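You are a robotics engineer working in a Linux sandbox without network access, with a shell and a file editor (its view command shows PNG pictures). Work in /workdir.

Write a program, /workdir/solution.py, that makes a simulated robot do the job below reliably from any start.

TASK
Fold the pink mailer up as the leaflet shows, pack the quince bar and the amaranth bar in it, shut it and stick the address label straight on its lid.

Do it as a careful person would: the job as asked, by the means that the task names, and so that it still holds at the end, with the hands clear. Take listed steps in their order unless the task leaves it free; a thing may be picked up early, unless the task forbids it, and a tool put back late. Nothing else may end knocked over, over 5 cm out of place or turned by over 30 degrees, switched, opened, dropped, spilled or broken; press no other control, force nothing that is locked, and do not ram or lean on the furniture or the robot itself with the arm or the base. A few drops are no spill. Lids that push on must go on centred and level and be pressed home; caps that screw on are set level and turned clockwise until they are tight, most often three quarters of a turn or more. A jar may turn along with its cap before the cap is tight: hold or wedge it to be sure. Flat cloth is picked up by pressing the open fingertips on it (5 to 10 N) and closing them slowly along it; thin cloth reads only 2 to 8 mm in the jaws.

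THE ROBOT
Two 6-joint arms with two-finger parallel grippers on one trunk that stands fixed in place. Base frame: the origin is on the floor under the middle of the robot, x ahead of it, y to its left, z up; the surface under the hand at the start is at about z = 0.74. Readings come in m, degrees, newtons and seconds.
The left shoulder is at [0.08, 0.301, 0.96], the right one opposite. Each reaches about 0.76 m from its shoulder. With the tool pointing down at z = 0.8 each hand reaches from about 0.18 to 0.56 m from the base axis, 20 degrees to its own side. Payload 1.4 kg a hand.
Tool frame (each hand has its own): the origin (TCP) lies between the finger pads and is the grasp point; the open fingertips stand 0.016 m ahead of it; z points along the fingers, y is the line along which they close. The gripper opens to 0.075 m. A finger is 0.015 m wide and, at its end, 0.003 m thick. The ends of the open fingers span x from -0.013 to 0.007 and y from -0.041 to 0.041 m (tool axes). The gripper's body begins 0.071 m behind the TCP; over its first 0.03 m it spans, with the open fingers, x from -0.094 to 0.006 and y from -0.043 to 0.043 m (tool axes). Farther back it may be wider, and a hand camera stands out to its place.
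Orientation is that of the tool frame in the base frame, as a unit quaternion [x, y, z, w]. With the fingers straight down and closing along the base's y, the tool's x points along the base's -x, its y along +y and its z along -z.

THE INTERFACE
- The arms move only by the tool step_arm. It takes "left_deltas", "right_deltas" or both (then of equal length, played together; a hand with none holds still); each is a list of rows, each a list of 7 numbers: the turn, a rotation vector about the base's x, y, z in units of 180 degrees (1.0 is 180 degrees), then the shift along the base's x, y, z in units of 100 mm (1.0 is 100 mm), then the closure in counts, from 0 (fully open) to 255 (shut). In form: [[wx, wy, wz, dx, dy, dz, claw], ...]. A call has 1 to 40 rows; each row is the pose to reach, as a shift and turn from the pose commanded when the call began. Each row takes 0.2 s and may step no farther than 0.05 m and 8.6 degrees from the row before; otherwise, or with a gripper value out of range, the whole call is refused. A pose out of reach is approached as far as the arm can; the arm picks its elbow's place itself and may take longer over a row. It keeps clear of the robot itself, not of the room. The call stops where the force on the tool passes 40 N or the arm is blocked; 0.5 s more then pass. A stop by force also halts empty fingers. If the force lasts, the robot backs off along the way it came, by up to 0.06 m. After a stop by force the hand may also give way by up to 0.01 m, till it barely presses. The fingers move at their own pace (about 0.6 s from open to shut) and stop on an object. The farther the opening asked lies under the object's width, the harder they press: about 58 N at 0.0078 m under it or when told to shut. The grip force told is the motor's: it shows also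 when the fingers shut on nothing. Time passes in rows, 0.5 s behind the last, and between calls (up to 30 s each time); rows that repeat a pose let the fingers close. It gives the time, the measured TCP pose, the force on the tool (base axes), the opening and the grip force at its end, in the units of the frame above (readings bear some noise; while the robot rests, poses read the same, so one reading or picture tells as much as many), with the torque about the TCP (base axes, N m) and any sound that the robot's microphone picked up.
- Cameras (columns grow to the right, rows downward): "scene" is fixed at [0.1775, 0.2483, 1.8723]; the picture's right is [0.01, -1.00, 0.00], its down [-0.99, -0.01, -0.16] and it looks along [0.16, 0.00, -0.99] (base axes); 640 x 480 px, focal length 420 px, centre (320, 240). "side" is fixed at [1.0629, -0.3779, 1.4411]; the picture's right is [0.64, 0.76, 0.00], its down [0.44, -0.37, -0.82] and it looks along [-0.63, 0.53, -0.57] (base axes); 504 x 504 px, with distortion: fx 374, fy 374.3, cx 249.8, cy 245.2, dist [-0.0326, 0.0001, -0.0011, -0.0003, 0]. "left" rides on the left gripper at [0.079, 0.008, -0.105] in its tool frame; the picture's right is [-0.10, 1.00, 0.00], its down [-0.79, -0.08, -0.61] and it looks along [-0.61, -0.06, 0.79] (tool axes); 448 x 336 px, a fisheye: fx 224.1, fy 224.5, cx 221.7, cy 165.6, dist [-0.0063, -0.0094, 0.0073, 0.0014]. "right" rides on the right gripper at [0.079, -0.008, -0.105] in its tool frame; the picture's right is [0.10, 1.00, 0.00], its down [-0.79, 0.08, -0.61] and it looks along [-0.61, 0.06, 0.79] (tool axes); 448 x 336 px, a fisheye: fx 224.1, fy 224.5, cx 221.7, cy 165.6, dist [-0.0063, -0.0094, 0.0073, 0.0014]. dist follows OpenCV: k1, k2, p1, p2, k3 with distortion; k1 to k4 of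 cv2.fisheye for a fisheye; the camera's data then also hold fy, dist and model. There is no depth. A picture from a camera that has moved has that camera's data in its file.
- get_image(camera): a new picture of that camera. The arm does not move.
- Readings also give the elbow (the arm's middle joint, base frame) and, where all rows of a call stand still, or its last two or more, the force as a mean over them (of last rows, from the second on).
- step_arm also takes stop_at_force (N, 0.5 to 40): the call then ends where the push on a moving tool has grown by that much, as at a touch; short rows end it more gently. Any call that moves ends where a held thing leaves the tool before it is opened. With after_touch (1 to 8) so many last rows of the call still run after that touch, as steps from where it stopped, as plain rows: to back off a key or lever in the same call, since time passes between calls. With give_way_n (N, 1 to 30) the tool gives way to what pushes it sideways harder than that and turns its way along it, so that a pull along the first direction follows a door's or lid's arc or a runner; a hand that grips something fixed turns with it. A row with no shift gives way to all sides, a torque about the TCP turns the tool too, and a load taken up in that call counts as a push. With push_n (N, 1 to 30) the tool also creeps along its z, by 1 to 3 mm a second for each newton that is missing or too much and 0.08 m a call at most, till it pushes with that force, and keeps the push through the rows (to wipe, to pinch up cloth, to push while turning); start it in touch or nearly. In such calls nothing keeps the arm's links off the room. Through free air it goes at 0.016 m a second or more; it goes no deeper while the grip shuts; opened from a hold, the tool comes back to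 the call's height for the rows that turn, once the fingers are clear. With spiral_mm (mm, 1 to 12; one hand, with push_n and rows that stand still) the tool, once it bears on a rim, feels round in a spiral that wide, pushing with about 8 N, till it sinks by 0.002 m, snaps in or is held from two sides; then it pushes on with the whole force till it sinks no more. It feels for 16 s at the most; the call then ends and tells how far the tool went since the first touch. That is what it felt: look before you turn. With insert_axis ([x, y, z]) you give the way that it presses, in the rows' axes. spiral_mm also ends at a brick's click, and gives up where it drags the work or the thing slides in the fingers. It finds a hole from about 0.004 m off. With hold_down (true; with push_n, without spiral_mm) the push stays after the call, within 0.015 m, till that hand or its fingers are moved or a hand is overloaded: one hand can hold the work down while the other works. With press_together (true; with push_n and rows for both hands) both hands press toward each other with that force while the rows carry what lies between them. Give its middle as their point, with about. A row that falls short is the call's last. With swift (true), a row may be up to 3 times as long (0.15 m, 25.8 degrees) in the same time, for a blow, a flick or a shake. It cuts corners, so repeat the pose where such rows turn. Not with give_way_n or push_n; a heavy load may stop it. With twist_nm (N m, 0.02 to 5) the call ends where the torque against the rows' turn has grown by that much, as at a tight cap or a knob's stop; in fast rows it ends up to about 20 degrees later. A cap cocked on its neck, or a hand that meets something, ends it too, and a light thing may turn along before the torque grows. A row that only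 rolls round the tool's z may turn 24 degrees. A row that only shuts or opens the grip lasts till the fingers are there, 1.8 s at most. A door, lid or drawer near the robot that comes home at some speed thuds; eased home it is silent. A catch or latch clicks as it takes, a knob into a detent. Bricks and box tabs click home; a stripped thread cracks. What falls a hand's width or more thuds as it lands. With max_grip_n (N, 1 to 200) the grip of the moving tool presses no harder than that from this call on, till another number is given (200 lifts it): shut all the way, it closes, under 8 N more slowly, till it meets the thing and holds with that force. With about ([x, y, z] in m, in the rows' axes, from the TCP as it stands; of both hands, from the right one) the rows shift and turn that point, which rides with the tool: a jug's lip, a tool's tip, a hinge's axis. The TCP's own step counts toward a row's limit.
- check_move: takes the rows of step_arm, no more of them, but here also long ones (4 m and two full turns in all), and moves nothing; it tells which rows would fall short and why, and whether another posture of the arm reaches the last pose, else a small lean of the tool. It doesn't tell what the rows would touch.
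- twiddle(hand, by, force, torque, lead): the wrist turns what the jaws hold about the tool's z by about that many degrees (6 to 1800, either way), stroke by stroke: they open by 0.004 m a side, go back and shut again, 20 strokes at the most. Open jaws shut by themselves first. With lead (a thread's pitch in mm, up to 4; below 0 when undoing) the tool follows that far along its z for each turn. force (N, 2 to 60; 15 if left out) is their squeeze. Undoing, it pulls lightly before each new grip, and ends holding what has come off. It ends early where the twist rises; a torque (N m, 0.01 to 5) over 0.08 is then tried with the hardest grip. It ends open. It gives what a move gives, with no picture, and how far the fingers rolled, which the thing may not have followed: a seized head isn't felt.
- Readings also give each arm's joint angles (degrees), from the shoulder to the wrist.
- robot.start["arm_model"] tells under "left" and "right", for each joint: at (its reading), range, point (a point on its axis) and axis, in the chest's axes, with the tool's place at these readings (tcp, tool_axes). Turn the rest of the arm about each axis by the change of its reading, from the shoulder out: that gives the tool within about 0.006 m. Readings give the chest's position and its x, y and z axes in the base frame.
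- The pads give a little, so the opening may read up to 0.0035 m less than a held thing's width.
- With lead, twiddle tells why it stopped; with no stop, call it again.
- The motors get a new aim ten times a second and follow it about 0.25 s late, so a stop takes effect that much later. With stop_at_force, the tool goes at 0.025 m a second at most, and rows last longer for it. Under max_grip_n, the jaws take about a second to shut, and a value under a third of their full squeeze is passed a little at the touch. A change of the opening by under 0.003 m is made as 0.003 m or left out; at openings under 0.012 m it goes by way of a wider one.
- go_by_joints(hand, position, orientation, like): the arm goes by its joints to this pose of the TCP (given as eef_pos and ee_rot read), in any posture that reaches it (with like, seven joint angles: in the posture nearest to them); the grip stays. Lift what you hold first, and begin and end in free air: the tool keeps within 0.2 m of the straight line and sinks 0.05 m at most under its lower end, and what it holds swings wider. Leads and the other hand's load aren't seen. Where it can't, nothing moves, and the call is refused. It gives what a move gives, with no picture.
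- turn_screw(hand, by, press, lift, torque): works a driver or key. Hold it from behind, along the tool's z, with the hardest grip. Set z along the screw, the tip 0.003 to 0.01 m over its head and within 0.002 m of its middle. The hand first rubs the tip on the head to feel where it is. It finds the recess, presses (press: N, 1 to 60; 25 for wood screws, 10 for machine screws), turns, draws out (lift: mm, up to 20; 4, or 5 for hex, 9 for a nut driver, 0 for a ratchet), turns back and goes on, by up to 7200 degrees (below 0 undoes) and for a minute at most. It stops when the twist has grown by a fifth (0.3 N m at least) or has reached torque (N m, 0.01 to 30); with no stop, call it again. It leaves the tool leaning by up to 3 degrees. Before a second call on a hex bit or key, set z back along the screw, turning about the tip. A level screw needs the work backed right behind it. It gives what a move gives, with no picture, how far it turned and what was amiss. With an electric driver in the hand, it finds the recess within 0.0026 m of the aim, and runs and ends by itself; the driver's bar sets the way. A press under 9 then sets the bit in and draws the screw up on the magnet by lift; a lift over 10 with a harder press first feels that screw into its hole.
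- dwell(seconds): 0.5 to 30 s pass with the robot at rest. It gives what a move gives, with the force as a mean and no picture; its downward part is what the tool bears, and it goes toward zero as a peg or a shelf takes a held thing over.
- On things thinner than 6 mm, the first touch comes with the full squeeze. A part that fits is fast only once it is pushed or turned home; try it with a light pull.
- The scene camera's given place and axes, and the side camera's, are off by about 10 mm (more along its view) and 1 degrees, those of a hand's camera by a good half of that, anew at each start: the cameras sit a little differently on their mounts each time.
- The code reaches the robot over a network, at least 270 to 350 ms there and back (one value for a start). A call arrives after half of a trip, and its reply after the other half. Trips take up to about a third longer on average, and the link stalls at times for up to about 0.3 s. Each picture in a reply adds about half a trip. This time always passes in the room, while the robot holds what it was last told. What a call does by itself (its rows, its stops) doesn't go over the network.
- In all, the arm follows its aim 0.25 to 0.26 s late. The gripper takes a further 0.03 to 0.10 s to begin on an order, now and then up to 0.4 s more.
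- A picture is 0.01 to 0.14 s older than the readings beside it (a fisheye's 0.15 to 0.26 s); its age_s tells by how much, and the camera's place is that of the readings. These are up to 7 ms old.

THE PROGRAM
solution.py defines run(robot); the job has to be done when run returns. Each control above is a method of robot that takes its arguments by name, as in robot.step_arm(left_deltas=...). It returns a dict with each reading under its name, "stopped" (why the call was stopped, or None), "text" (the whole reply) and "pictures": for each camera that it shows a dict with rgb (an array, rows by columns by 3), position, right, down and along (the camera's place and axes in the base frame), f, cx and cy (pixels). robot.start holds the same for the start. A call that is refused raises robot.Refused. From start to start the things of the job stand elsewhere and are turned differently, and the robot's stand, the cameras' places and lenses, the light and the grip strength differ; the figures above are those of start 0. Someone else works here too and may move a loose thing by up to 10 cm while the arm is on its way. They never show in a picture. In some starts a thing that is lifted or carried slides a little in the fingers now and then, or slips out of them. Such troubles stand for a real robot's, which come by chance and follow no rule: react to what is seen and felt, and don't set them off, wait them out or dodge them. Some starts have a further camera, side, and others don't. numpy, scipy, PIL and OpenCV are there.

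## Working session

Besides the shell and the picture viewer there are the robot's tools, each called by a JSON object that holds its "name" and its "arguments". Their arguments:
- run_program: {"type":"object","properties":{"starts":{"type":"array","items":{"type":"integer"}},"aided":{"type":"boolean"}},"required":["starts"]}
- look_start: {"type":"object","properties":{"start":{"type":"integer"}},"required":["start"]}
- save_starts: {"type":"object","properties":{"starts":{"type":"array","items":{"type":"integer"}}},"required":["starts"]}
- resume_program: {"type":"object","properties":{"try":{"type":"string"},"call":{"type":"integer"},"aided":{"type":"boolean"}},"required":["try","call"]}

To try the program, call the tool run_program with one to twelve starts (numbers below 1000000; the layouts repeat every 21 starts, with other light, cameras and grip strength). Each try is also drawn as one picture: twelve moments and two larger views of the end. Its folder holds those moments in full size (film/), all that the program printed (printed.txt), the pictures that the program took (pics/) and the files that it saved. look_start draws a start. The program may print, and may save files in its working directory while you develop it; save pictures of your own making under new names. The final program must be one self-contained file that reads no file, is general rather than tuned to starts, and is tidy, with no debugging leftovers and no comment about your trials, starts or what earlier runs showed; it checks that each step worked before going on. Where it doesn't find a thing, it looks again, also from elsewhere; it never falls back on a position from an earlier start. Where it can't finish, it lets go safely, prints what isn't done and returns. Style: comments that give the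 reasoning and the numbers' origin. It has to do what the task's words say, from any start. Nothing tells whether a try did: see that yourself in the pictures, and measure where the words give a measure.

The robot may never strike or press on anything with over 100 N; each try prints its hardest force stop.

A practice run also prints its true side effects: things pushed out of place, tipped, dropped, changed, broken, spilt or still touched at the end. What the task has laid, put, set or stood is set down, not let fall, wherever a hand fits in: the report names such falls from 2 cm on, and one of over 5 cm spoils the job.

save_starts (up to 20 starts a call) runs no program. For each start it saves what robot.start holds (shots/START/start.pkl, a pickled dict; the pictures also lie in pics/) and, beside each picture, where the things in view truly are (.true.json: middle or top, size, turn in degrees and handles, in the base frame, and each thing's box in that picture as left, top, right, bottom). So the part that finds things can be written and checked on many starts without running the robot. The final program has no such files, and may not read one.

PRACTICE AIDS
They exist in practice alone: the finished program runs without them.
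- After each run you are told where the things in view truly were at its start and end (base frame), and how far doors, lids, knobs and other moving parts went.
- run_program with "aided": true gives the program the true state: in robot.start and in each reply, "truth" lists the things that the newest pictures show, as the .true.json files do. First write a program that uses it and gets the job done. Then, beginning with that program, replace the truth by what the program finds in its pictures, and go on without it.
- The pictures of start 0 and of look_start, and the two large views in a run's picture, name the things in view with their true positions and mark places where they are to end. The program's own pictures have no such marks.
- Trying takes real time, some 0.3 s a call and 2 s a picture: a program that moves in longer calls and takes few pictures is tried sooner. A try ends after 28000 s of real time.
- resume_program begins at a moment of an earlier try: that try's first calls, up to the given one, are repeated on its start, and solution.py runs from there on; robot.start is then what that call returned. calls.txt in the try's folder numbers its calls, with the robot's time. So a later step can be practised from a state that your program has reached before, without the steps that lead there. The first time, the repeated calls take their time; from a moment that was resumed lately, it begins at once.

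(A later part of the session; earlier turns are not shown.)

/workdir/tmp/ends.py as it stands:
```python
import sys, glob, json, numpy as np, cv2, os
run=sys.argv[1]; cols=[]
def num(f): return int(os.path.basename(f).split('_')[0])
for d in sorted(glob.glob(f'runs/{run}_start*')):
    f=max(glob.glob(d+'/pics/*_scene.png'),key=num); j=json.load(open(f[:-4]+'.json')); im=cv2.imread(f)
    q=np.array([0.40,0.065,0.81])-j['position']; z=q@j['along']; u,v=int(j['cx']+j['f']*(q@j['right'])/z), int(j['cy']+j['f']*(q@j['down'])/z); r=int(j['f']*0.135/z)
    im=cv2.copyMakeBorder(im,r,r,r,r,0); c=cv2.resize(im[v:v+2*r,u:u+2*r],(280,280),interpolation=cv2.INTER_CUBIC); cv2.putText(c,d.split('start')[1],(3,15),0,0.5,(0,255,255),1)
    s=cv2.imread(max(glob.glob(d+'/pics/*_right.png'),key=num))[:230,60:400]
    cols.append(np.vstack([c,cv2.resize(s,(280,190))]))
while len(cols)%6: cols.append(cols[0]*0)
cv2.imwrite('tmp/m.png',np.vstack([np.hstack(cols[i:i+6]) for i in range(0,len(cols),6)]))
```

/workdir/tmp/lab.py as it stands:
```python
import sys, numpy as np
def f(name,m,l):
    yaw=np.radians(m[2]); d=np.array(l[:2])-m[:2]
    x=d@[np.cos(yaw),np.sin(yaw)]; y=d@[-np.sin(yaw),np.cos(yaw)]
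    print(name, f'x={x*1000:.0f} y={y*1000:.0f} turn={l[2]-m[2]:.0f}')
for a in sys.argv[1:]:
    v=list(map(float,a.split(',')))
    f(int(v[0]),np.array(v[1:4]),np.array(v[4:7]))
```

{"name": "run_program", "arguments": {"starts": [192320,116113,819195,526793,185545,328578,405945,586463,367624,150447,930775,344920]}}

```text
start 192320: the program ran to its end; ended at 1367 s after 491 calls; force stops 0; side effects: none; picture: runs/147_start192320/film.png
truly, at the start (base frame, m): pink mailer middle [0.375, -0.019, 0.741], turned -68.0 degrees; quince bar middle [0.354, 0.323, 0.75], turned 17.0 degrees; pink mailer inside top [0.378, -0.018, 0.743], turned -68.0 degrees; amaranth bar middle [0.543, 0.259, 0.749], turned -116.0 degrees; address label middle [0.458, -0.297, 0.815], turned -123.0 degrees; pink mailer left inner wall middle [0.301, 0.163, 0.741], turned to -0.0 degrees (shut 90.0, open 0.0); pink mailer left wall top middle [0.315, 0.129, 0.741], turned to -0.0 degrees (shut 90.0, open 0.0); pink mailer left outer wall middle [0.329, 0.094, 0.741], turned to -0.0 degrees (shut 90.0, open 0.0); pink mailer left back ear middle [0.412, 0.112, 0.741], turned to 0.0 degrees (shut 90.0, open 0.0); pink mailer front wall middle [0.296, -0.051, 0.741], turned to 0.0 degrees (shut 90.0, open 0.0); pink mailer right front ear middle [0.337, -0.15, 0.741], turned to -0.0 degrees (shut 90.0, open 0.0); pink mailer left lid wing middle [0.493, 0.139, 0.741], turned to 0.0 degrees (shut 90.0, open 0.0); pink mailer left front ear middle [0.256, 0.049, 0.741], turned to -0.0 degrees (shut 90.0, open 0.0); pink mailer right outer wall middle [0.421, -0.133, 0.741], turned to -0.0 degrees (shut 90.0, open 0.0); pink mailer back wall middle [0.454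, 0.013, 0.741], turned to -0.0 degrees (shut 90.0, open 0.0); pink mailer right wall top middle [0.435, -0.167, 0.741], turned to -0.0 degrees (shut 90.0, open 0.0)
truly, at the end (base frame, m): pink mailer middle [0.397, 0.067, 0.741], turned -81.0 degrees; quince bar middle [0.395, 0.061, 0.753], turned -81.0 degrees; pink mailer inside top [0.401, 0.067, 0.743], turned -81.0 degrees; amaranth bar middle [0.395, 0.063, 0.772], turned 100.0 degrees; address label middle [0.401, 0.049, 0.809], turned -81.0 degrees; label feeder middle [0.494, -0.321, 0.777], turned -123.0 degrees
truly, parts that move: pink mailer left inner wall turns from 90 (shut) to 0 (open) degrees: -0 at the start, -0.1 to 112.9 on the way, 89.3 at the end; pink mailer left wall top turns from 90 (shut) to 0 (open) degrees: -0 at the start, -16.8 to 94.8 on the way, 90.1 at the end; pink mailer left outer wall turns from 90 (shut) to 0 (open) degrees: -0 at the start, -0 to 90.5 on the way, 89.6 at the end; pink mailer left back ear turns from 90 (shut) to 0 (open) degrees: 0 at the start, -26.2 to 154.1 on the way, 89.5 at the end; pink mailer front wall turns from 90 (shut) to 0 (open) degrees: 0 at the start, -0.3 to 145.3 on the way, 89.3 at the end; pink mailer right front ear turns from 90 (shut) to 0 (open) degrees: -0 at the start, -24.1 to 153.5 on the way, 89.5 at the end; pink mailer left lid wing turns from 90 (shut) to 0 (open) degrees: 0 at the start, 0 to 149.5 on the way, 89.1 at the end; pink mailer left front ear turns from 90 (shut) to 0 (open) degrees: -0 at the start, -24.1 to 163.6 on the way, 89.5 at the end
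The mailer is folded, packed, shut and labelled.

start 116113: the program ran to its end; ended at 1367 s after 488 calls; force stops 0; side effects: none; picture: runs/147_start116113/film.png
truly, at the start (base frame, m): pink mailer middle [0.437, 0.025, 0.741], turned 142.0 degrees; quince bar middle [0.43, 0.295, 0.75], turned -56.0 degrees; pink mailer inside top [0.434, 0.022, 0.743], turned 142.0 degrees; amaranth bar middle [0.327, 0.413, 0.749], turned 65.0 degrees; address label middle [0.48, -0.339, 0.815], turned -63.0 degrees; pink mailer lid middle [0.333, -0.109, 0.741], turned to -0.0 degrees (shut 90.0, open 0.0); pink mailer back wall middle [0.385, -0.043, 0.741], turned to -0.0 degrees (shut 90.0, open 0.0); pink mailer right lid wing middle [0.253, -0.046, 0.741], turned to 0.0 degrees (shut 90.0, open 0.0); pink mailer right back ear middle [0.3, 0.024, 0.741], turned to 0.0 degrees (shut 90.0, open 0.0); pink mailer tuck flap middle [0.284, -0.172, 0.741], turned to -0.0 degrees (shut 90.0, open 0.0); pink mailer left lid wing middle [0.414, -0.171, 0.741], turned to 0.0 degrees (shut 90.0, open 0.0); pink mailer left back ear middle [0.471, -0.107, 0.741], turned to 0.0 degrees (shut 90.0, open 0.0); pink mailer right inner wall middle [0.281, 0.145, 0.741], turned to -0.0 degrees (shut 90.0, open 0.0); pink mailer right wall top middle [0.31, 0.123, 0.741], turned to -0.0 degrees (shut 90.0, open 0.0); pink mailer right front ear middle [0.403, 0.158, 0.741], turned to -0.0 degrees (shut 90.0, open 0.0); pink mailer right outer wall middle [0.34, 0.1, 0.741], turned to -0.0 degrees (shut 90.0, open 0.0)
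truly, at the end (base frame, m): pink mailer middle [0.427, 0.078, 0.741], turned -61.0 degrees; pink mailer inside top [0.43, 0.08, 0.743], turned -61.0 degrees; amaranth bar middle [0.426, 0.073, 0.772], turned -60.0 degrees; address label middle [0.439, 0.059, 0.809], turned -60.0 degrees; label feeder middle [0.518, -0.319, 0.777], turned -63.0 degrees
truly, parts that move: pink mailer lid turns from 90 (shut) to 0 (open) degrees: -0 at the start, -7.3 to 91.5 on the way, 91.5 at the end; pink mailer back wall turns from 90 (shut) to 0 (open) degrees: -0 at the start, -0.1 to 148.3 on the way, 91.1 at the end; pink mailer right lid wing turns from 90 (shut) to 0 (open) degrees: 0 at the start, -4.7 to 151.6 on the way, 89.4 at the end; pink mailer right back ear turns from 90 (shut) to 0 (open) degrees: 0 at the start, -32.9 to 163.4 on the way, 89.8 at the end; pink mailer tuck flap turns from 90 (shut) to 0 (open) degrees: -0 at the start, -0.7 to 128.9 on the way, 88.1 at the end; pink mailer left lid wing turns from 90 (shut) to 0 (open) degrees: 0 at the start, 0 to 150.7 on the way, 89.2 at the end; pink mailer left back ear turns from 90 (shut) to 0 (open) degrees: 0 at the start, -32.9 to 157 on the way, 89.5 at the end; pink mailer right inner wall turns from 90 (shut) to 0 (open) degrees: -0 at the start, -0.1 to 111.5 on the way, 88.3 at the end
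The mailer is folded, packed, shut and labelled.

start 819195: the program ran to its end; ended at 1458 s after 530 calls; force stops 0; side effects: none; picture: runs/147_start819195/film.png
truly, at the start (base frame, m): pink mailer middle [0.473, 0.004, 0.741], turned -137.0 degrees; quince bar middle [0.385, 0.225, 0.75], turned -33.0 degrees; pink mailer inside top [0.476, 0.001, 0.743], turned -137.0 degrees; amaranth bar middle [0.594, 0.404, 0.749], turned -8.0 degrees; address label middle [0.431, -0.378, 0.815], turned -67.0 degrees; pink mailer front wall middle [0.414, 0.066, 0.741], turned to 0.0 degrees (shut 90.0, open 0.0); pink mailer left front ear middle [0.494, 0.139, 0.741], turned to -0.0 degrees (shut 90.0, open 0.0); pink mailer right inner wall middle [0.33, -0.131, 0.741], turned to -0.0 degrees (shut 90.0, open 0.0); pink mailer right wall top middle [0.357, -0.106, 0.741], turned to -0.0 degrees (shut 90.0, open 0.0); pink mailer right front ear middle [0.337, -0.009, 0.741], turned to -0.0 degrees (shut 90.0, open 0.0); pink mailer right outer wall middle [0.384, -0.08, 0.741], turned to -0.0 degrees (shut 90.0, open 0.0); pink mailer left outer wall middle [0.562, 0.088, 0.741], turned to -0.0 degrees (shut 90.0, open 0.0); pink mailer left wall top middle [0.589, 0.114, 0.741], turned to -0.0 degrees (shut 90.0, open 0.0); pink mailer right back ear middle [0.452, -0.131, 0.741], turned to 0.0 degrees (shut 90.0, open 0.0); pink mailer left inner wall middle [0.616, 0.138, 0.741], turned to -0.0 degrees (shut 90.0, open 0.0); pink mailer back wall middle [0.532, -0.059, 0.741], turned to -0.0 degrees (shut 90.0, open 0.0)
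truly, at the end (base frame, m): pink mailer middle [0.433, 0.08, 0.741], turned -63.0 degrees; quince bar middle [0.43, 0.077, 0.753], turned -62.0 degrees; pink mailer inside top [0.437, 0.081, 0.743], turned -63.0 degrees; amaranth bar middle [0.431, 0.076, 0.772], turned -63.0 degrees; address label middle [0.439, 0.065, 0.809], turned -64.0 degrees; label feeder middle [0.471, -0.361, 0.777], turned -67.0 degrees
truly, parts that move: pink mailer front wall turns from 90 (shut) to 0 (open) degrees: 0 at the start, -0.3 to 146.1 on the way, 89.3 at the end; pink mailer left front ear turns from 90 (shut) to 0 (open) degrees: -0 at the start, -26.4 to 164.7 on the way, 89.5 at the end; pink mailer right inner wall turns from 90 (shut) to 0 (open) degrees: -0 at the start, -0.1 to 111.9 on the way, 85.5 at the end; pink mailer right wall top turns from 90 (shut) to 0 (open) degrees: -0 at the start, -0 to 98.6 on the way, 93.9 at the end; pink mailer right front ear turns from 90 (shut) to 0 (open) degrees: -0 at the start, -26.4 to 151.7 on the way, 89.5 at the end; pink mailer right outer wall turns from 90 (shut) to 0 (open) degrees: -0 at the start, -0.1 to 90.4 on the way, 89.6 at the end; pink mailer left outer wall turns from 90 (shut) to 0 (open) degrees: -0 at the start, -0 to 90.5 on the way, 89.6 at the end; pink mailer left wall top turns from 90 (shut) to 0 (open) degrees: -0 at the start, -13.6 to 95.7 on the way, 89.6 at the end
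The mailer is folded, packed, shut and labelled.

start 526793: the program ran to its end; ended at 1364 s after 489 calls; force stops 0; side effects: none; picture: runs/147_start526793/film.png
truly, at the start (base frame, m): pink mailer middle [0.454, 0.024, 0.741], turned -25.0 degrees; quince bar middle [0.397, 0.309, 0.75], turned 22.0 degrees; pink mailer inside top [0.456, 0.028, 0.743], turned -25.0 degrees; amaranth bar middle [0.545, 0.482, 0.749], turned 68.0 degrees; address label middle [0.388, -0.357, 0.815], turned -79.0 degrees; pink mailer left back ear middle [0.391, 0.145, 0.741], turned to 0.0 degrees (shut 90.0, open 0.0); pink mailer left lid wing middle [0.432, 0.22, 0.741], turned to 0.0 degrees (shut 90.0, open 0.0); label feeder middle [0.43, -0.349, 0.777], turned -79.0 degrees; pink mailer left inner wall middle [0.276, 0.106, 0.741], turned to -0.0 degrees (shut 90.0, open 0.0); pink mailer left wall top middle [0.309, 0.091, 0.741], turned to -0.0 degrees (shut 90.0, open 0.0); pink mailer left outer wall middle [0.343, 0.075, 0.741], turned to -0.0 degrees (shut 90.0, open 0.0); pink mailer lid middle [0.525, 0.178, 0.741], turned to -0.0 degrees (shut 90.0, open 0.0); pink mailer back wall middle [0.49, 0.102, 0.741], turned to -0.0 degrees (shut 90.0, open 0.0); pink mailer left front ear middle [0.321, -0.007, 0.741], turned to -0.0 degrees (shut 90.0, open 0.0); pink mailer tuck flap middle [0.558, 0.251, 0.741], turned to -0.0 degrees (shut 90.0, open 0.0); pink mailer front wall middle [0.419, -0.053, 0.741], turned to 0.0 degrees (shut 90.0, open 0.0)
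truly, at the end (base frame, m): pink mailer middle [0.387, 0.076, 0.741], turned -79.0 degrees; quince bar middle [0.384, 0.074, 0.753], turned -79.0 degrees; pink mailer inside top [0.391, 0.077, 0.743], turned -79.0 degrees; amaranth bar middle [0.385, 0.074, 0.772], turned -79.0 degrees; address label middle [0.391, 0.059, 0.809], turned -78.0 degrees; label feeder middle [0.43, -0.349, 0.777], turned -79.0 degrees
truly, parts that move: pink mailer left back ear turns from 90 (shut) to 0 (open) degrees: 0 at the start, -26.9 to 151.3 on the way, 89.5 at the end; pink mailer left lid wing turns from 90 (shut) to 0 (open) degrees: 0 at the start, 0 to 154 on the way, 91.1 at the end; pink mailer left inner wall turns from 90 (shut) to 0 (open) degrees: -0 at the start, -0.9 to 112.2 on the way, 89.2 at the end; pink mailer left wall top turns from 90 (shut) to 0 (open) degrees: -0 at the start, -5.3 to 97.7 on the way, 90.2 at the end; pink mailer left outer wall turns from 90 (shut) to 0 (open) degrees: -0 at the start, -14 to 90.5 on the way, 89.6 at the end; pink mailer lid turns from 90 (shut) to 0 (open) degrees: -0 at the start, -8.7 to 91.5 on the way, 91.5 at the end; pink mailer back wall turns from 90 (shut) to 0 (open) degrees: -0 at the start, -0 to 146.3 on the way, 91.1 at the end; pink mailer left front ear turns from 90 (shut) to 0 (open) degrees: -0 at the start, -28.2 to 164.3 on the way, 89.5 at the end
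The mailer is folded, packed, shut and labelled.

start 185545: the program ran to its end; ended at 1350 s after 475 calls; force stops 0; side effects: none; picture: runs/147_start185545/film.png
truly, at the start (base frame, m): pink mailer middle [0.495, -0.106, 0.741], turned 1.0 degrees; quince bar middle [0.443, 0.288, 0.75], turned -122.0 degrees; pink mailer inside top [0.495, -0.102, 0.743], turned 1.0 degrees; amaranth bar middle [0.415, 0.423, 0.749], turned 52.0 degrees; address label middle [0.314, -0.318, 0.815], turned -105.0 degrees; pink mailer left inner wall middle [0.298, -0.109, 0.741], turned to -0.0 degrees (shut 90.0, open 0.0); pink mailer left wall top middle [0.335, -0.108, 0.741], turned to -0.0 degrees (shut 90.0, open 0.0); pink mailer left outer wall middle [0.372, -0.108, 0.741], turned to -0.0 degrees (shut 90.0, open 0.0); pink mailer left lid wing middle [0.39, 0.062, 0.741], turned to 0.0 degrees (shut 90.0, open 0.0); pink mailer left front ear middle [0.388, -0.191, 0.741], turned to -0.0 degrees (shut 90.0, open 0.0); pink mailer left back ear middle [0.386, -0.023, 0.741], turned to 0.0 degrees (shut 90.0, open 0.0); label feeder middle [0.356, -0.329, 0.777], turned -105.0 degrees; pink mailer tuck flap middle [0.491, 0.144, 0.741], turned to -0.0 degrees (shut 90.0, open 0.0); pink mailer lid middle [0.492, 0.064, 0.741], turned to -0.0 degrees (shut 90.0, open 0.0); pink mailer front wall middle [0.496, -0.191, 0.741], turned to 0.0 degrees (shut 90.0, open 0.0); pink mailer back wall middle [0.493, -0.02, 0.741], turned to -0.0 degrees (shut 90.0, open 0.0)
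truly, at the end (base frame, m): pink mailer middle [0.399, 0.068, 0.741], turned -81.0 degrees; quince bar middle [0.398, 0.065, 0.753], turned 99.0 degrees; pink mailer inside top [0.403, 0.068, 0.743], turned -81.0 degrees; amaranth bar middle [0.398, 0.066, 0.772], turned -80.0 degrees; address label middle [0.403, 0.05, 0.809], turned -81.0 degrees; label feeder middle [0.356, -0.329, 0.777], turned -105.0 degrees
truly, parts that move: pink mailer left inner wall turns from 90 (shut) to 0 (open) degrees: -0 at the start, -0 to 110.1 on the way, 87.5 at the end; pink mailer left wall top turns from 90 (shut) to 0 (open) degrees: -0 at the start, -14.1 to 97.9 on the way, 91.9 at the end; pink mailer left outer wall turns from 90 (shut) to 0 (open) degrees: -0 at the start, -0.1 to 90.5 on the way, 89.6 at the end; pink mailer left lid wing turns from 90 (shut) to 0 (open) degrees: 0 at the start, 0 to 152.5 on the way, 90.2 at the end; pink mailer left front ear turns from 90 (shut) to 0 (open) degrees: -0 at the start, -35.5 to 163.7 on the way, 89.5 at the end; pink mailer left back ear turns from 90 (shut) to 0 (open) degrees: 0 at the start, -27.9 to 156.7 on the way, 89.5 at the end; pink mailer tuck flap turns from 90 (shut) to 0 (open) degrees: -0 at the start, -0 to 128 on the way, 88.1 at the end; pink mailer lid turns from 90 (shut) to 0 (open) degrees: -0 at the start, -9.8 to 91.5 on the way, 91.5 at the end
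The mailer is folded, packed, shut and labelled.

start 328578: the program ran to its end; ended at 1444 s after 512 calls; force stops 0; side effects: none; picture: runs/147_start328578/film.png
truly, at the start (base frame, m): pink mailer middle [0.46, 0.147, 0.741], turned 165.0 degrees; quince bar middle [0.262, 0.407, 0.75], turned -26.0 degrees; pink mailer inside top [0.459, 0.143, 0.743], turned 165.0 degrees; amaranth bar middle [0.571, 0.442, 0.749], turned 79.0 degrees; address label middle [0.323, -0.26, 0.815], turned -90.0 degrees; pink mailer right lid wing middle [0.318, 0.01, 0.741], turned to 0.0 degrees (shut 90.0, open 0.0); pink mailer right back ear middle [0.334, 0.094, 0.741], turned to 0.0 degrees (shut 90.0, open 0.0); pink mailer lid middle [0.416, -0.017, 0.741], turned to -0.0 degrees (shut 90.0, open 0.0); pink mailer right inner wall middle [0.27, 0.198, 0.741], turned to -0.0 degrees (shut 90.0, open 0.0); pink mailer tuck flap middle [0.396, -0.094, 0.741], turned to -0.0 degrees (shut 90.0, open 0.0); pink mailer right wall top middle [0.305, 0.188, 0.741], turned to -0.0 degrees (shut 90.0, open 0.0); pink mailer right front ear middle [0.377, 0.256, 0.741], turned to -0.0 degrees (shut 90.0, open 0.0); pink mailer right outer wall middle [0.342, 0.179, 0.741], turned to -0.0 degrees (shut 90.0, open 0.0); pink mailer back wall middle [0.438, 0.064, 0.741], turned to -0.0 degrees (shut 90.0, open 0.0); label feeder middle [0.366, -0.26, 0.777], turned -90.0 degrees; pink mailer left lid wing middle [0.515, -0.042, 0.741], turned to 0.0 degrees (shut 90.0, open 0.0)
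truly, at the end (base frame, m): address label middle [0.395, 0.048, 0.809], turned -79.0 degrees; label feeder middle [0.366, -0.26, 0.777], turned -90.0 degrees
truly, parts that move: pink mailer right lid wing turns from 90 (shut) to 0 (open) degrees: 0 at the start, 0 to 152.3 on the way, 89.7 at the end; pink mailer right back ear turns from 90 (shut) to 0 (open) degrees: 0 at the start, -27.9 to 153.9 on the way, 89.4 at the end; pink mailer lid turns from 90 (shut) to 0 (open) degrees: -0 at the start, -4.5 to 91.5 on the way, 91.5 at the end; pink mailer right inner wall turns from 90 (shut) to 0 (open) degrees: -0 at the start, -0.7 to 110.6 on the way, 85.9 at the end; pink mailer tuck flap turns from 90 (shut) to 0 (open) degrees: -0 at the start, -0 to 127.8 on the way, 88.1 at the end; pink mailer right wall top turns from 90 (shut) to 0 (open) degrees: -0 at the start, -0.1 to 99.1 on the way, 93.5 at the end; pink mailer right front ear turns from 90 (shut) to 0 (open) degrees: -0 at the start, -26.6 to 154.6 on the way, 89.5 at the end; pink mailer right outer wall turns from 90 (shut) to 0 (open) degrees: -0 at the start, -0.1 to 90.4 on the way, 89.6 at the end
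The mailer is folded, packed, shut and labelled.

start 405945: the program ran to its end; ended at 1377 s after 486 calls; force stops 0; side effects: none; picture: runs/147_start405945/film.png
truly, at the start (base frame, m): pink mailer middle [0.438, -0.042, 0.741], turned 15.0 degrees; quince bar middle [0.458, 0.38, 0.75], turned -76.0 degrees; pink mailer inside top [0.437, -0.038, 0.743], turned 15.0 degrees; amaranth bar middle [0.332, 0.301, 0.749], turned -16.0 degrees; address label middle [0.321, -0.318, 0.815], turned -84.0 degrees; pink mailer left wall top middle [0.284, -0.084, 0.741], turned to -0.0 degrees (shut 90.0, open 0.0); pink mailer left inner wall middle [0.249, -0.094, 0.741], turned to -0.0 degrees (shut 90.0, open 0.0); pink mailer left outer wall middle [0.32, -0.074, 0.741], turned to -0.0 degrees (shut 90.0, open 0.0); pink mailer left lid wing middle [0.295, 0.094, 0.741], turned to 0.0 degrees (shut 90.0, open 0.0); pink mailer left back ear middle [0.312, 0.011, 0.741], turned to 0.0 degrees (shut 90.0, open 0.0); pink mailer tuck flap middle [0.371, 0.199, 0.741], turned to -0.0 degrees (shut 90.0, open 0.0); pink mailer lid middle [0.393, 0.122, 0.741], turned to -0.0 degrees (shut 90.0, open 0.0); pink mailer left front ear middle [0.356, -0.151, 0.741], turned to -0.0 degrees (shut 90.0, open 0.0); pink mailer back wall middle [0.415, 0.041, 0.741], turned to -0.0 degrees (shut 90.0, open 0.0); pink mailer front wall middle [0.461, -0.124, 0.741], turned to 0.0 degrees (shut 90.0, open 0.0); pink mailer right lid wing middle [0.491, 0.148, 0.741], turned to 0.0 degrees (shut 90.0, open 0.0)
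truly, at the end (base frame, m): address label middle [0.412, 0.044, 0.81], turned -82.0 degrees; label feeder middle [0.364, -0.314, 0.777], turned -84.0 degrees
truly, parts that move: pink mailer left wall top turns from 90 (shut) to 0 (open) degrees: -0 at the start, -0.1 to 96 on the way, 90.9 at the end; pink mailer left inner wall turns from 90 (shut) to 0 (open) degrees: -0 at the start, -0 to 106.6 on the way, 88.5 at the end; pink mailer left outer wall turns from 90 (shut) to 0 (open) degrees: -0 at the start, -0 to 90.6 on the way, 89.6 at the end; pink mailer left lid wing turns from 90 (shut) to 0 (open) degrees: 0 at the start, 0 to 153 on the way, 90.4 at the end; pink mailer left back ear turns from 90 (shut) to 0 (open) degrees: 0 at the start, -27.6 to 154.9 on the way, 89.4 at the end; pink mailer tuck flap turns from 90 (shut) to 0 (open) degrees: -0 at the start, -0.5 to 129.1 on the way, 88.6 at the end; pink mailer lid turns from 90 (shut) to 0 (open) degrees: -0 at the start, -3.8 to 91.5 on the way, 91 at the end; pink mailer left front ear turns from 90 (shut) to 0 (open) degrees: -0 at the start, -22.8 to 166.6 on the way, 89.7 at the end
The mailer is folded, packed, shut and labelled.

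start 586463: the program ran to its end; ended at 1467 s after 524 calls; force stops 0; side effects: none; picture: runs/147_start586463/film.png
truly, at the start (base frame, m): pink mailer middle [0.504, -0.013, 0.741], turned 136.0 degrees; quince bar middle [0.671, 0.196, 0.75], turned 145.0 degrees; pink mailer inside top [0.501, -0.016, 0.743], turned 136.0 degrees; amaranth bar middle [0.598, 0.358, 0.749], turned 78.0 degrees; address label middle [0.46, -0.402, 0.815], turned -80.0 degrees; pink mailer tuck flap middle [0.33, -0.191, 0.741], turned to -0.0 degrees (shut 90.0, open 0.0); pink mailer right lid wing middle [0.313, -0.062, 0.741], turned to 0.0 degrees (shut 90.0, open 0.0); pink mailer lid middle [0.386, -0.134, 0.741], turned to -0.0 degrees (shut 90.0, open 0.0); pink mailer back wall middle [0.444, -0.074, 0.741], turned to -0.0 degrees (shut 90.0, open 0.0); pink mailer right back ear middle [0.369, 0.003, 0.741], turned to 0.0 degrees (shut 90.0, open 0.0); pink mailer left lid wing middle [0.459, -0.205, 0.741], turned to 0.0 degrees (shut 90.0, open 0.0); pink mailer left back ear middle [0.522, -0.148, 0.741], turned to 0.0 degrees (shut 90.0, open 0.0); pink mailer right outer wall middle [0.417, 0.073, 0.741], turned to -0.0 degrees (shut 90.0, open 0.0); pink mailer right wall top middle [0.39, 0.099, 0.741], turned to -0.0 degrees (shut 90.0, open 0.0); pink mailer right inner wall middle [0.364, 0.125, 0.741], turned to -0.0 degrees (shut 90.0, open 0.0); pink mailer left outer wall middle [0.592, -0.098, 0.741], turned to -0.0 degrees (shut 90.0, open 0.0)
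truly, at the end (base frame, m): pink mailer middle [0.415, 0.076, 0.741], turned -80.0 degrees; quince bar middle [0.411, 0.076, 0.753], turned 99.0 degrees; pink mailer inside top [0.419, 0.077, 0.743], turned -80.0 degrees; amaranth bar middle [0.414, 0.074, 0.772], turned 101.0 degrees; address label middle [0.414, 0.058, 0.809], turned -79.0 degrees; label feeder middle [0.502, -0.395, 0.777], turned -80.0 degrees
truly, parts that move: pink mailer tuck flap turns from 90 (shut) to 0 (open) degrees: -0 at the start, -0.8 to 131.7 on the way, 88.1 at the end; pink mailer right lid wing turns from 90 (shut) to 0 (open) degrees: 0 at the start, 0 to 153.4 on the way, 90.6 at the end; pink mailer lid turns from 90 (shut) to 0 (open) degrees: -0 at the start, -5 to 91.5 on the way, 91.5 at the end; pink mailer back wall turns from 90 (shut) to 0 (open) degrees: -0 at the start, -0 to 147.1 on the way, 91.1 at the end; pink mailer right back ear turns from 90 (shut) to 0 (open) degrees: 0 at the start, -27.9 to 156.6 on the way, 89.5 at the end; pink mailer left lid wing turns from 90 (shut) to 0 (open) degrees: 0 at the start, 0 to 153.8 on the way, 91 at the end; pink mailer left back ear turns from 90 (shut) to 0 (open) degrees: 0 at the start, -27.9 to 153.8 on the way, 89.5 at the end; pink mailer right outer wall turns from 90 (shut) to 0 (open) degrees: -0 at the start, -0.1 to 90.4 on the way, 89.6 at the end
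Trouble while trying to stick the label on: the label has stayed on the feeder
The mailer is folded, packed, shut and labelled.

start 367624: the program ran to its end; ended at 1441 s after 514 calls; force stops 0; side effects: none; picture: runs/147_start367624/film.png
truly, at the start (base frame, m): pink mailer middle [0.45, 0.004, 0.741], turned -63.0 degrees; quince bar middle [0.58, 0.257, 0.75], turned 10.0 degrees; pink mailer inside top [0.454, 0.006, 0.743], turned -63.0 degrees; amaranth bar middle [0.54, 0.379, 0.749], turned 137.0 degrees; address label middle [0.419, -0.313, 0.815], turned -117.0 degrees; pink mailer left inner wall middle [0.36, 0.179, 0.741], turned to -0.0 degrees (shut 90.0, open 0.0); pink mailer left wall top middle [0.377, 0.146, 0.741], turned to -0.0 degrees (shut 90.0, open 0.0); pink mailer left front ear middle [0.326, 0.061, 0.741], turned to -0.0 degrees (shut 90.0, open 0.0); pink mailer left outer wall middle [0.394, 0.113, 0.741], turned to -0.0 degrees (shut 90.0, open 0.0); pink mailer front wall middle [0.374, -0.035, 0.741], turned to 0.0 degrees (shut 90.0, open 0.0); pink mailer right front ear middle [0.425, -0.13, 0.741], turned to -0.0 degrees (shut 90.0, open 0.0); pink mailer left back ear middle [0.475, 0.138, 0.741], turned to 0.0 degrees (shut 90.0, open 0.0); pink mailer right outer wall middle [0.506, -0.105, 0.741], turned to -0.0 degrees (shut 90.0, open 0.0); pink mailer right wall top middle [0.523, -0.138, 0.741], turned to -0.0 degrees (shut 90.0, open 0.0); label feeder middle [0.457, -0.333, 0.777], turned -117.0 degrees; pink mailer right inner wall middle [0.54, -0.17, 0.741], turned to -0.0 degrees (shut 90.0, open 0.0)
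truly, at the end (base frame, m): pink mailer middle [0.399, 0.065, 0.741], turned -81.0 degrees; quince bar middle [0.396, 0.064, 0.753], turned -81.0 degrees; pink mailer inside top [0.403, 0.066, 0.743], turned -81.0 degrees; amaranth bar middle [0.396, 0.064, 0.772], turned 100.0 degrees; address label middle [0.403, 0.048, 0.809], turned -79.0 degrees; label feeder middle [0.457, -0.333, 0.777], turned -117.0 degrees
truly, parts that move: pink mailer left inner wall turns from 90 (shut) to 0 (open) degrees: -0 at the start, -1.3 to 112.1 on the way, 88.8 at the end; pink mailer left wall top turns from 90 (shut) to 0 (open) degrees: -0 at the start, -2 to 98.1 on the way, 90.6 at the end; pink mailer left front ear turns from 90 (shut) to 0 (open) degrees: -0 at the start, -27.9 to 166.5 on the way, 89.5 at the end; pink mailer left outer wall turns from 90 (shut) to 0 (open) degrees: -0 at the start, -5.7 to 90.5 on the way, 89.6 at the end; pink mailer front wall turns from 90 (shut) to 0 (open) degrees: 0 at the start, -2.1 to 147.1 on the way, 89.3 at the end; pink mailer right front ear turns from 90 (shut) to 0 (open) degrees: -0 at the start, -27.9 to 152.7 on the way, 89.4 at the end; pink mailer left back ear turns from 90 (shut) to 0 (open) degrees: 0 at the start, -29.2 to 156.7 on the way, 89.5 at the end; pink mailer right outer wall turns from 90 (shut) to 0 (open) degrees: -0 at the start, -0.1 to 90.4 on the way, 89.6 at the end
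Trouble while trying to pack the amaranth bar: the amaranth bar does not lie between the fingers
The mailer is folded, packed, shut and labelled.

start 150447: the program ran to its end; ended at 1427 s after 530 calls; force stops 0; side effects: none; picture: runs/147_start150447/film.png
truly, at the start (base frame, m): pink mailer middle [0.48, -0.025, 0.741], turned -112.0 degrees; quince bar middle [0.337, 0.348, 0.75], turned 28.0 degrees; pink mailer inside top [0.483, -0.026, 0.743], turned -112.0 degrees; amaranth bar middle [0.33, 0.177, 0.749], turned 139.0 degrees; address label middle [0.398, -0.388, 0.815], turned -86.0 degrees; pink mailer right front ear middle [0.361, -0.093, 0.741], turned to -0.0 degrees (shut 90.0, open 0.0); pink mailer right wall top middle [0.42, -0.173, 0.741], turned to -0.0 degrees (shut 90.0, open 0.0); pink mailer right outer wall middle [0.434, -0.138, 0.741], turned to -0.0 degrees (shut 90.0, open 0.0); pink mailer left front ear middle [0.442, 0.106, 0.741], turned to -0.0 degrees (shut 90.0, open 0.0); pink mailer right inner wall middle [0.406, -0.207, 0.741], turned to -0.0 degrees (shut 90.0, open 0.0); pink mailer front wall middle [0.401, 0.007, 0.741], turned to 0.0 degrees (shut 90.0, open 0.0); pink mailer right back ear middle [0.517, -0.156, 0.741], turned to 0.0 degrees (shut 90.0, open 0.0); pink mailer left outer wall middle [0.525, 0.089, 0.741], turned to -0.0 degrees (shut 90.0, open 0.0); pink mailer left wall top middle [0.539, 0.124, 0.741], turned to -0.0 degrees (shut 90.0, open 0.0); pink mailer left inner wall middle [0.553, 0.157, 0.741], turned to -0.0 degrees (shut 90.0, open 0.0); pink mailer back wall middle [0.559, -0.057, 0.741], turned to -0.0 degrees (shut 90.0, open 0.0)
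truly, at the end (base frame, m): pink mailer middle [0.393, 0.067, 0.741], turned -81.0 degrees; quince bar middle [0.389, 0.065, 0.753], turned -80.0 degrees; pink mailer inside top [0.397, 0.068, 0.743], turned -81.0 degrees; amaranth bar middle [0.389, 0.062, 0.772], turned 99.0 degrees; address label middle [0.396, 0.052, 0.809], turned -81.0 degrees; label feeder middle [0.441, -0.385, 0.777], turned -86.0 degrees
truly, parts that move: pink mailer right front ear turns from 90 (shut) to 0 (open) degrees: -0 at the start, -27.9 to 150.4 on the way, 89.4 at the end; pink mailer right wall top turns from 90 (shut) to 0 (open) degrees: -0 at the start, -0 to 99.2 on the way, 93.8 at the end; pink mailer right outer wall turns from 90 (shut) to 0 (open) degrees: -0 at the start, -0.1 to 90.4 on the way, 89.6 at the end; pink mailer left front ear turns from 90 (shut) to 0 (open) degrees: -0 at the start, -27.9 to 164.8 on the way, 89.5 at the end; pink mailer right inner wall turns from 90 (shut) to 0 (open) degrees: -0 at the start, -0.1 to 112.1 on the way, 85.6 at the end; pink mailer front wall turns from 90 (shut) to 0 (open) degrees: 0 at the start, -3.7 to 147.1 on the way, 89.3 at the end; pink mailer right back ear turns from 90 (shut) to 0 (open) degrees: 0 at the start, -28 to 159 on the way, 89.5 at the end; pink mailer left outer wall turns from 90 (shut) to 0 (open) degrees: -0 at the start, -0 to 90.5 on the way, 89.6 at the end
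Trouble while trying to set the bars aside: stopped in row 3 (left hand): the held thing left the tool; the commanded pose is now the measured one
Trouble while trying to stick the label on: the label has stayed on the feeder
The mailer is folded, packed, shut and labelled.

start 930775: the program ran to its end; ended at 1521 s after 534 calls; force stops 0; side effects: none; picture: runs/147_start930775/film.png
truly, at the start (base frame, m): pink mailer middle [0.492, -0.005, 0.741], turned -180.0 degrees; quince bar middle [0.555, 0.185, 0.75], turned 86.0 degrees; pink mailer inside top [0.492, -0.009, 0.743], turned -180.0 degrees; amaranth bar middle [0.488, 0.308, 0.749], turned 176.0 degrees; address label middle [0.417, -0.44, 0.815], turned -100.0 degrees; pink mailer right lid wing middle [0.391, -0.175, 0.741], turned to 0.0 degrees (shut 90.0, open 0.0); pink mailer right front ear middle [0.383, 0.078, 0.741], turned to -0.0 degrees (shut 90.0, open 0.0); pink mailer right back ear middle [0.384, -0.09, 0.741], turned to 0.0 degrees (shut 90.0, open 0.0); pink mailer lid middle [0.493, -0.175, 0.741], turned to -0.0 degrees (shut 90.0, open 0.0); pink mailer front wall middle [0.491, 0.08, 0.741], turned to 0.0 degrees (shut 90.0, open 0.0); pink mailer tuck flap middle [0.493, -0.255, 0.741], turned to -0.0 degrees (shut 90.0, open 0.0); pink mailer back wall middle [0.492, -0.091, 0.741], turned to -0.0 degrees (shut 90.0, open 0.0); pink mailer right outer wall middle [0.369, -0.006, 0.741], turned to -0.0 degrees (shut 90.0, open 0.0); pink mailer right wall top middle [0.332, -0.006, 0.741], turned to -0.0 degrees (shut 90.0, open 0.0); pink mailer right inner wall middle [0.295, -0.007, 0.741], turned to -0.0 degrees (shut 90.0, open 0.0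); pink mailer left lid wing middle [0.595, -0.174, 0.741], turned to 0.0 degrees (shut 90.0, open 0.0)
truly, at the end (base frame, m): pink mailer middle [0.401, 0.071, 0.741], turned -80.0 degrees; quince bar middle [0.398, 0.07, 0.753], turned -80.0 degrees; pink mailer inside top [0.405, 0.072, 0.743], turned -80.0 degrees; amaranth bar middle [0.4, 0.069, 0.772], turned 100.0 degrees; address label middle [0.403, 0.053, 0.809], turned -79.0 degrees; label feeder middle [0.46, -0.447, 0.777], turned -100.0 degrees
truly, parts that move: pink mailer right lid wing turns from 90 (shut) to 0 (open) degrees: 0 at the start, -0.8 to 155.4 on the way, 91.5 at the end; pink mailer right front ear turns from 90 (shut) to 0 (open) degrees: -0 at the start, -24.1 to 151.9 on the way, 89.5 at the end; pink mailer right back ear turns from 90 (shut) to 0 (open) degrees: 0 at the start, -29.1 to 165.2 on the way, 89.5 at the end; pink mailer lid turns from 90 (shut) to 0 (open) degrees: -0 at the start, -5.4 to 91.5 on the way, 91.5 at the end; pink mailer front wall turns from 90 (shut) to 0 (open) degrees: 0 at the start, -0.5 to 145.3 on the way, 89.3 at the end; pink mailer tuck flap turns from 90 (shut) to 0 (open) degrees: -0 at the start, -0 to 131 on the way, 88.1 at the end; pink mailer back wall turns from 90 (shut) to 0 (open) degrees: -0 at the start, -0 to 147.5 on the way, 91.1 at the end; pink mailer right outer wall turns from 90 (shut) to 0 (open) degrees: -0 at the start, -0.1 to 90.4 on the way, 89.6 at the end
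The mailer is folded, packed, shut and labelled.

start 344920: the program ran to its end; ended at 1490 s after 535 calls; force stops 0; side effects: none; picture: runs/147_start344920/film.png
truly, at the start (base frame, m): pink mailer middle [0.469, -0.163, 0.741], turned 44.0 degrees; quince bar middle [0.597, 0.409, 0.75], turned 10.0 degrees; pink mailer inside top [0.466, -0.16, 0.743], turned 44.0 degrees; amaranth bar middle [0.432, 0.157, 0.749], turned -62.0 degrees; address label middle [0.531, -0.43, 0.815], turned -102.0 degrees; pink mailer left back ear middle [0.333, -0.176, 0.741], turned to 0.0 degrees (shut 90.0, open 0.0); pink mailer left outer wall middle [0.38, -0.247, 0.741], turned to -0.0 degrees (shut 90.0, open 0.0); pink mailer tuck flap middle [0.297, 0.018, 0.741], turned to -0.0 degrees (shut 90.0, open 0.0); pink mailer back wall middle [0.41, -0.101, 0.741], turned to -0.0 degrees (shut 90.0, open 0.0); pink mailer left lid wing middle [0.278, -0.111, 0.741], turned to 0.0 degrees (shut 90.0, open 0.0); pink mailer left wall top middle [0.353, -0.273, 0.741], turned to -0.0 degrees (shut 90.0, open 0.0); pink mailer left inner wall middle [0.326, -0.298, 0.741], turned to -0.0 degrees (shut 90.0, open 0.0); pink mailer lid middle [0.352, -0.04, 0.741], turned to -0.0 degrees (shut 90.0, open 0.0); pink mailer right lid wing middle [0.426, 0.03, 0.741], turned to 0.0 degrees (shut 90.0, open 0.0); pink mailer left front ear middle [0.448, -0.298, 0.741], turned to -0.0 degrees (shut 90.0, open 0.0); pink mailer front wall middle [0.527, -0.225, 0.741], turned to 0.0 degrees (shut 90.0, open 0.0)
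truly, at the end (base frame, m): pink mailer middle [0.386, 0.069, 0.741], turned -81.0 degrees; quince bar middle [0.385, 0.065, 0.753], turned -80.0 degrees; pink mailer inside top [0.39, 0.069, 0.743], turned -81.0 degrees; amaranth bar middle [0.386, 0.065, 0.772], turned -80.0 degrees; address label middle [0.385, 0.052, 0.809], turned -81.0 degrees; label feeder middle [0.573, -0.439, 0.777], turned -102.0 degrees
truly, parts that move: pink mailer left back ear turns from 90 (shut) to 0 (open) degrees: 0 at the start, -25.2 to 152 on the way, 89.5 at the end; pink mailer left outer wall turns from 90 (shut) to 0 (open) degrees: -0 at the start, -13.3 to 90.5 on the way, 89.6 at the end; pink mailer tuck flap turns from 90 (shut) to 0 (open) degrees: -0 at the start, -0 to 129.8 on the way, 88.1 at the end; pink mailer back wall turns from 90 (shut) to 0 (open) degrees: -0 at the start, -0 to 145.7 on the way, 91.1 at the end; pink mailer left lid wing turns from 90 (shut) to 0 (open) degrees: 0 at the start, 0 to 152.7 on the way, 90.4 at the end; pink mailer left wall top turns from 90 (shut) to 0 (open) degrees: -0 at the start, -4.9 to 94.4 on the way, 91.4 at the end; pink mailer left inner wall turns from 90 (shut) to 0 (open) degrees: -0 at the start, -0.9 to 111.8 on the way, 87.9 at the end; pink mailer lid turns from 90 (shut) to 0 (open) degrees: -0 at the start, -2.1 to 91.5 on the way, 91.5 at the end
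Trouble while trying to pack the quince bar: the quince bar does not lie between the fingers
The mailer is folded, packed, shut and labelled.
```

```bash
cd /workdir; python3 tmp/lab.py 192320,0.397,0.067,-81,0.401,0.049,-81 116113,0.427,0.078,-61,0.439,0.059,-60 819195,0.433,0.08,-63,0.439,0.065,-64 526793,0.387,0.076,-79,0.391,0.059,-78 185545,0.399,0.068,-81,0.403,0.05,-81 586463,0.415,0.076,-80,0.414,0.058,-79 367624,0.399,0.065,-81,0.403,0.048,-79 150447,0.393,0.067,-81,0.396,0.052,-81 930775,0.401,0.071,-80,0.403,0.053,-79 344920,0.386,0.069,-81,0.385,0.052,-81; python3 tmp/ends.py 147
```

```text
192320 x=18 y=1 turn=0
116113 x=22 y=1 turn=1
819195 x=16 y=-1 turn=-1
526793 x=17 y=1 turn=1
185545 x=18 y=1 turn=0
586463 x=18 y=-4 turn=1
367624 x=17 y=1 turn=2
150447 x=15 y=1 turn=0
930775 x=18 y=-1 turn=1
344920 x=17 y=-4 turn=0
```

View /workdir/tmp/m.png

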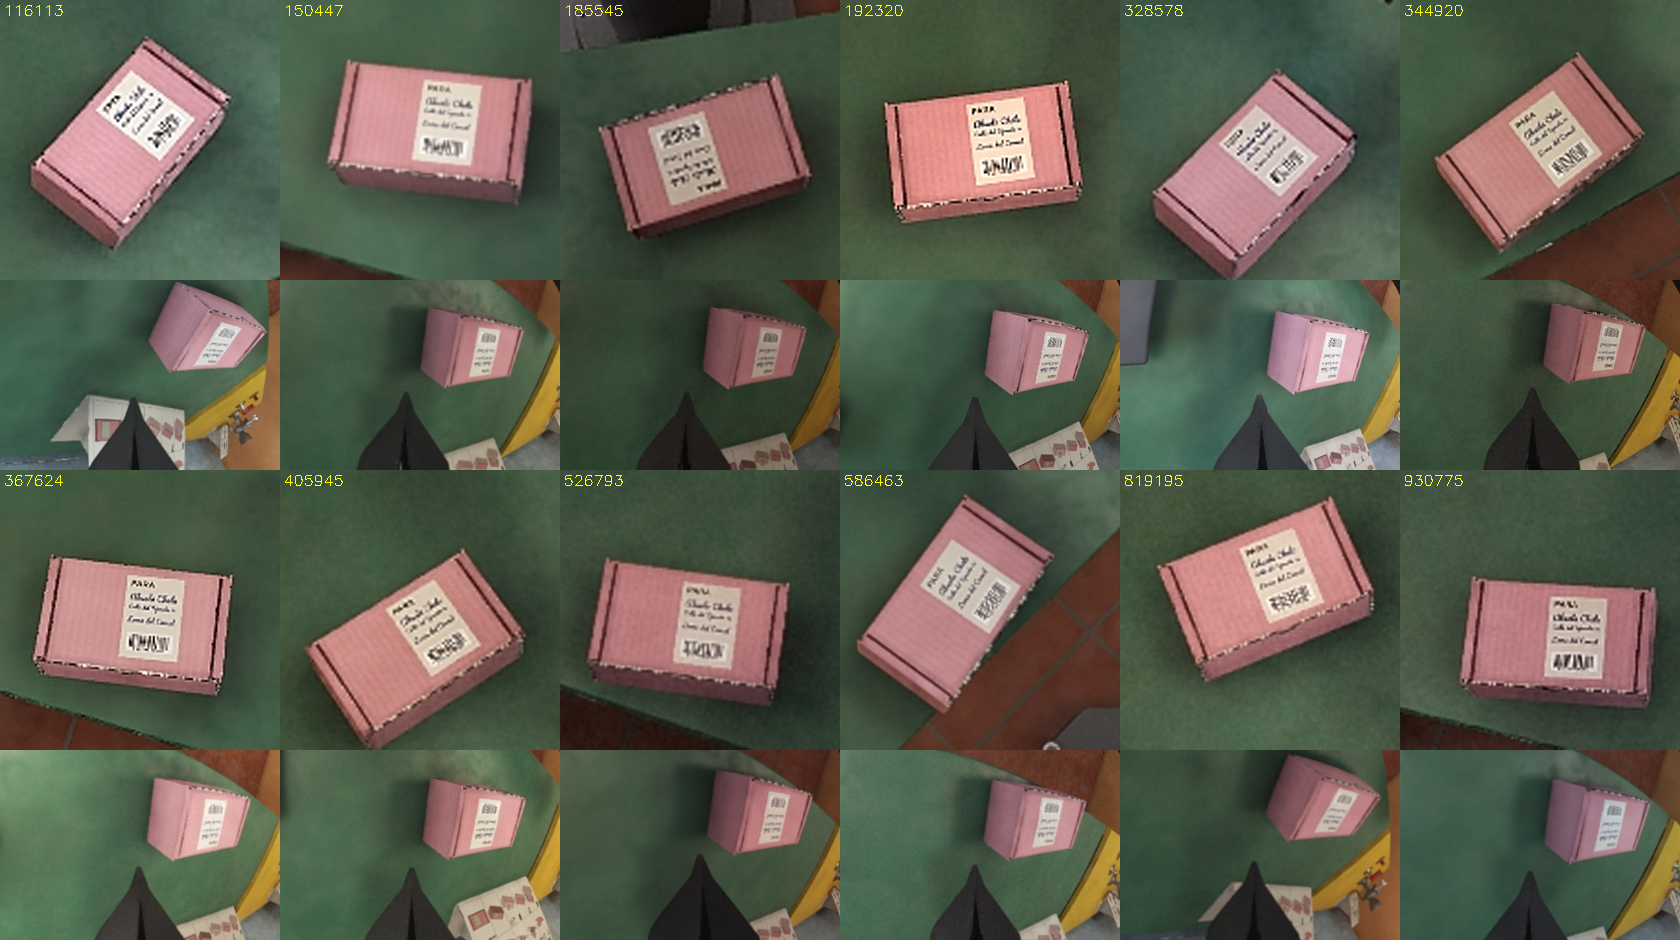

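```bash
cd /workdir; for s in 116113 328578 405945; do ls runs/147_start$s/film | tr '\n' ' '; echo; done; ls runs/147_start328578 ; ls runs/147_start328578/pics | wc -l; ls runs/147_start328578/pics | tail -80 | tr '\n' ' '; grep -n "def peel_label" -A48 solution.py
```

```text
00_0s.png 01_102s.png 02_237s.png 03_368s.png 04_569s.png 05_737s.png 06_899s.png 07_1030s.png 08_1188s.png 09_1256s.png 10_1351s.png 11_1367s.png 
00_0s.png 01_111s.png 02_247s.png 03_378s.png 04_607s.png 05_782s.png 06_983s.png 07_1115s.png 08_1273s.png 09_1344s.png 10_1430s.png 11_1444s.png 
00_0s.png 01_106s.png 02_186s.png 03_372s.png 04_579s.png 05_806s.png 06_873s.png 07_992s.png 08_1161s.png 09_1277s.png 10_1317s.png 11_1377s.png 
calls.txt
film
film.png
pics
printed.txt
solution.py
262
382_scene.json 382_scene.png 383_scene.json 383_scene.png 385_left.json 385_left.png 387_left.json 387_left.png 393_left.json 393_left.png 396_scene.json 396_scene.png 397_scene.json 397_scene.png 398_scene.json 398_scene.png 400_left.json 400_left.png 402_left.json 402_left.png 408_left.json 408_left.png 411_scene.json 411_scene.png 418_scene.json 418_scene.png 420_right.json 420_right.png 432_scene.json 432_scene.png 434_right.json 434_right.png 436_scene.json 436_scene.png 438_left.json 438_left.png 450_scene.json 450_scene.png 452_left.json 452_left.png 454_scene.json 454_scene.png 456_right.json 456_right.png 457_scene.json 457_scene.png 468_right.json 468_right.png 469_scene.json 469_scene.png 485_right.json 485_right.png 486_scene.json 486_scene.png 506_right.json 506_right.png 507_scene.json 507_scene.png 509_scene.json 509_scene.png 510_scene.json 510_scene.png 512_left.json 512_left.png 515_right.json 515_right.png 521_right.json 521_right.png 525_scene.json 525_scene.png 527_scene.json 527_scene.png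 544_scene.json 544_scene.png 545_scene.json 545_scene.png 547_right.json 547_right.png 548_scene.json 548_scene.png 1874:    def peel_label(self, label):
1875-        """Takes the label by its free end."""
1876-        for _ in range(4):
1877-            pitch, camera_side = self.label_grip(label)
1878-            # Off to the side, the camera sees the whole label past the fingers.
1879-            view = self.label_aim(label, pitch, camera_side, 0, 52, 55 * Z - 22 * toward(label.yaw))
1880-            aside = view._replace(tip=view.tip - 0.035 * view.axes[:, 0])
1881-            self.go(RIGHT, *self.swing(RIGHT, aside if self.reachable(RIGHT, *aside[:2], 2) else view), STILL, speed=0.2)
1882-            seen = self.picture(RIGHT).find_label(label, 0.13, 30)
1883-            if seen.score < 0.6:
1884-                raise Trouble('the label is no longer where it was')
1885-            settled = np.hypot(seen.x - label.x, seen.y - label.y) < 0.015 and abs(wrap(seen.yaw - label.yaw)) < 5
1886-            label = seen
1887-            if settled:
1888-                break
1889-
1890-        def aim(bend, gap, shift=ZERO):
1891-            return self.label_aim(label, pitch, camera_side, bend, gap, shift)
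1892-
1893-        wide, behind, under = self.label_gap(pitch), -22 * toward(label.yaw), (17 * cos_sin(pitch)[1] - 14) * Z
1894-        self.go(RIGHT, aim(0, wide, behind + 45 * Z), aim(0, wide, behind + under), speed=0.12)
1895-        self.go(RIGHT, aim(0, wide, under), STILL, speed=0.04)
1896-        # The pad bends the end up till it lies along the fingers, which would else squeeze it out like a pip.
1897-        # It stays put while the upper finger closes: slowly, as arm and gripper lag by different times.
1898-        self.held_label = camera_side
1899-        with suppress(Trouble):             # the glue has the finger by now, so a stop is no reason to let go
1900-            self.go(RIGHT, *(aim(bend, wide) for bend in span(10, pitch)), STILL, STILL, aim(pitch, 0), speed=0.015)
1901-        self.go(RIGHT, aim(pitch, 0), STILL, STILL, speed=0.03)
1902-        back = -0.03 * self.aim[RIGHT].axes[:, 2]
1903-        self.go(RIGHT, self.shifted(RIGHT, back), self.shifted(RIGHT, 1.5 * back + 0.09 * Z), STILL, speed=0.04)
1904-        if self.picture(RIGHT).find_label(label, 0.02, 10).score > 0.75:
1905-            self.held_label = None
1906-            raise Trouble('the label has stayed on the feeder')
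1907-
1908-    def press_label(self, y):
1909-        self.go(LEFT, RELAX, self.shifted(LEFT, 0.015 * Z), self.to(17, y, LID_TOP + 15), self.to(17, y, LID_TOP + 5))
1910-        self.go(LEFT, self.to(17, y, LID_TOP), Aim(push=-6 * Z), STILL, speed=0.02)
1911-
1912-    def lay_label(self):
1913-        """Lays the label across the lid, 17 mm right of its middle as the leaflet shows, and presses it on."""
1914-        axes, far = self.tilted(90, 45, 90 + 90 * self.held_label), np.array([17, 40])
1915-
1916-        def laying(slope, up=0):
1917-            # Two thirds of the label (53 mm) sink flat about its far edge; 10 mm more stay along the fingers.
1918-            c, s = cos_sin(slope)
1919-            return self.to(far[0], far[1] - 53.3 * c - 7, LID_TOP + 53.3 * s + 7 + up, axes, 0)
1920-
1921-        self.move({RIGHT: self.swing(RIGHT, laying(45, 45)),
1922-                   LEFT: self.swing(LEFT, self.to(-110, 65, 160, self.tilted(-30, 38, 150), 0))}, speed=0.15)
```

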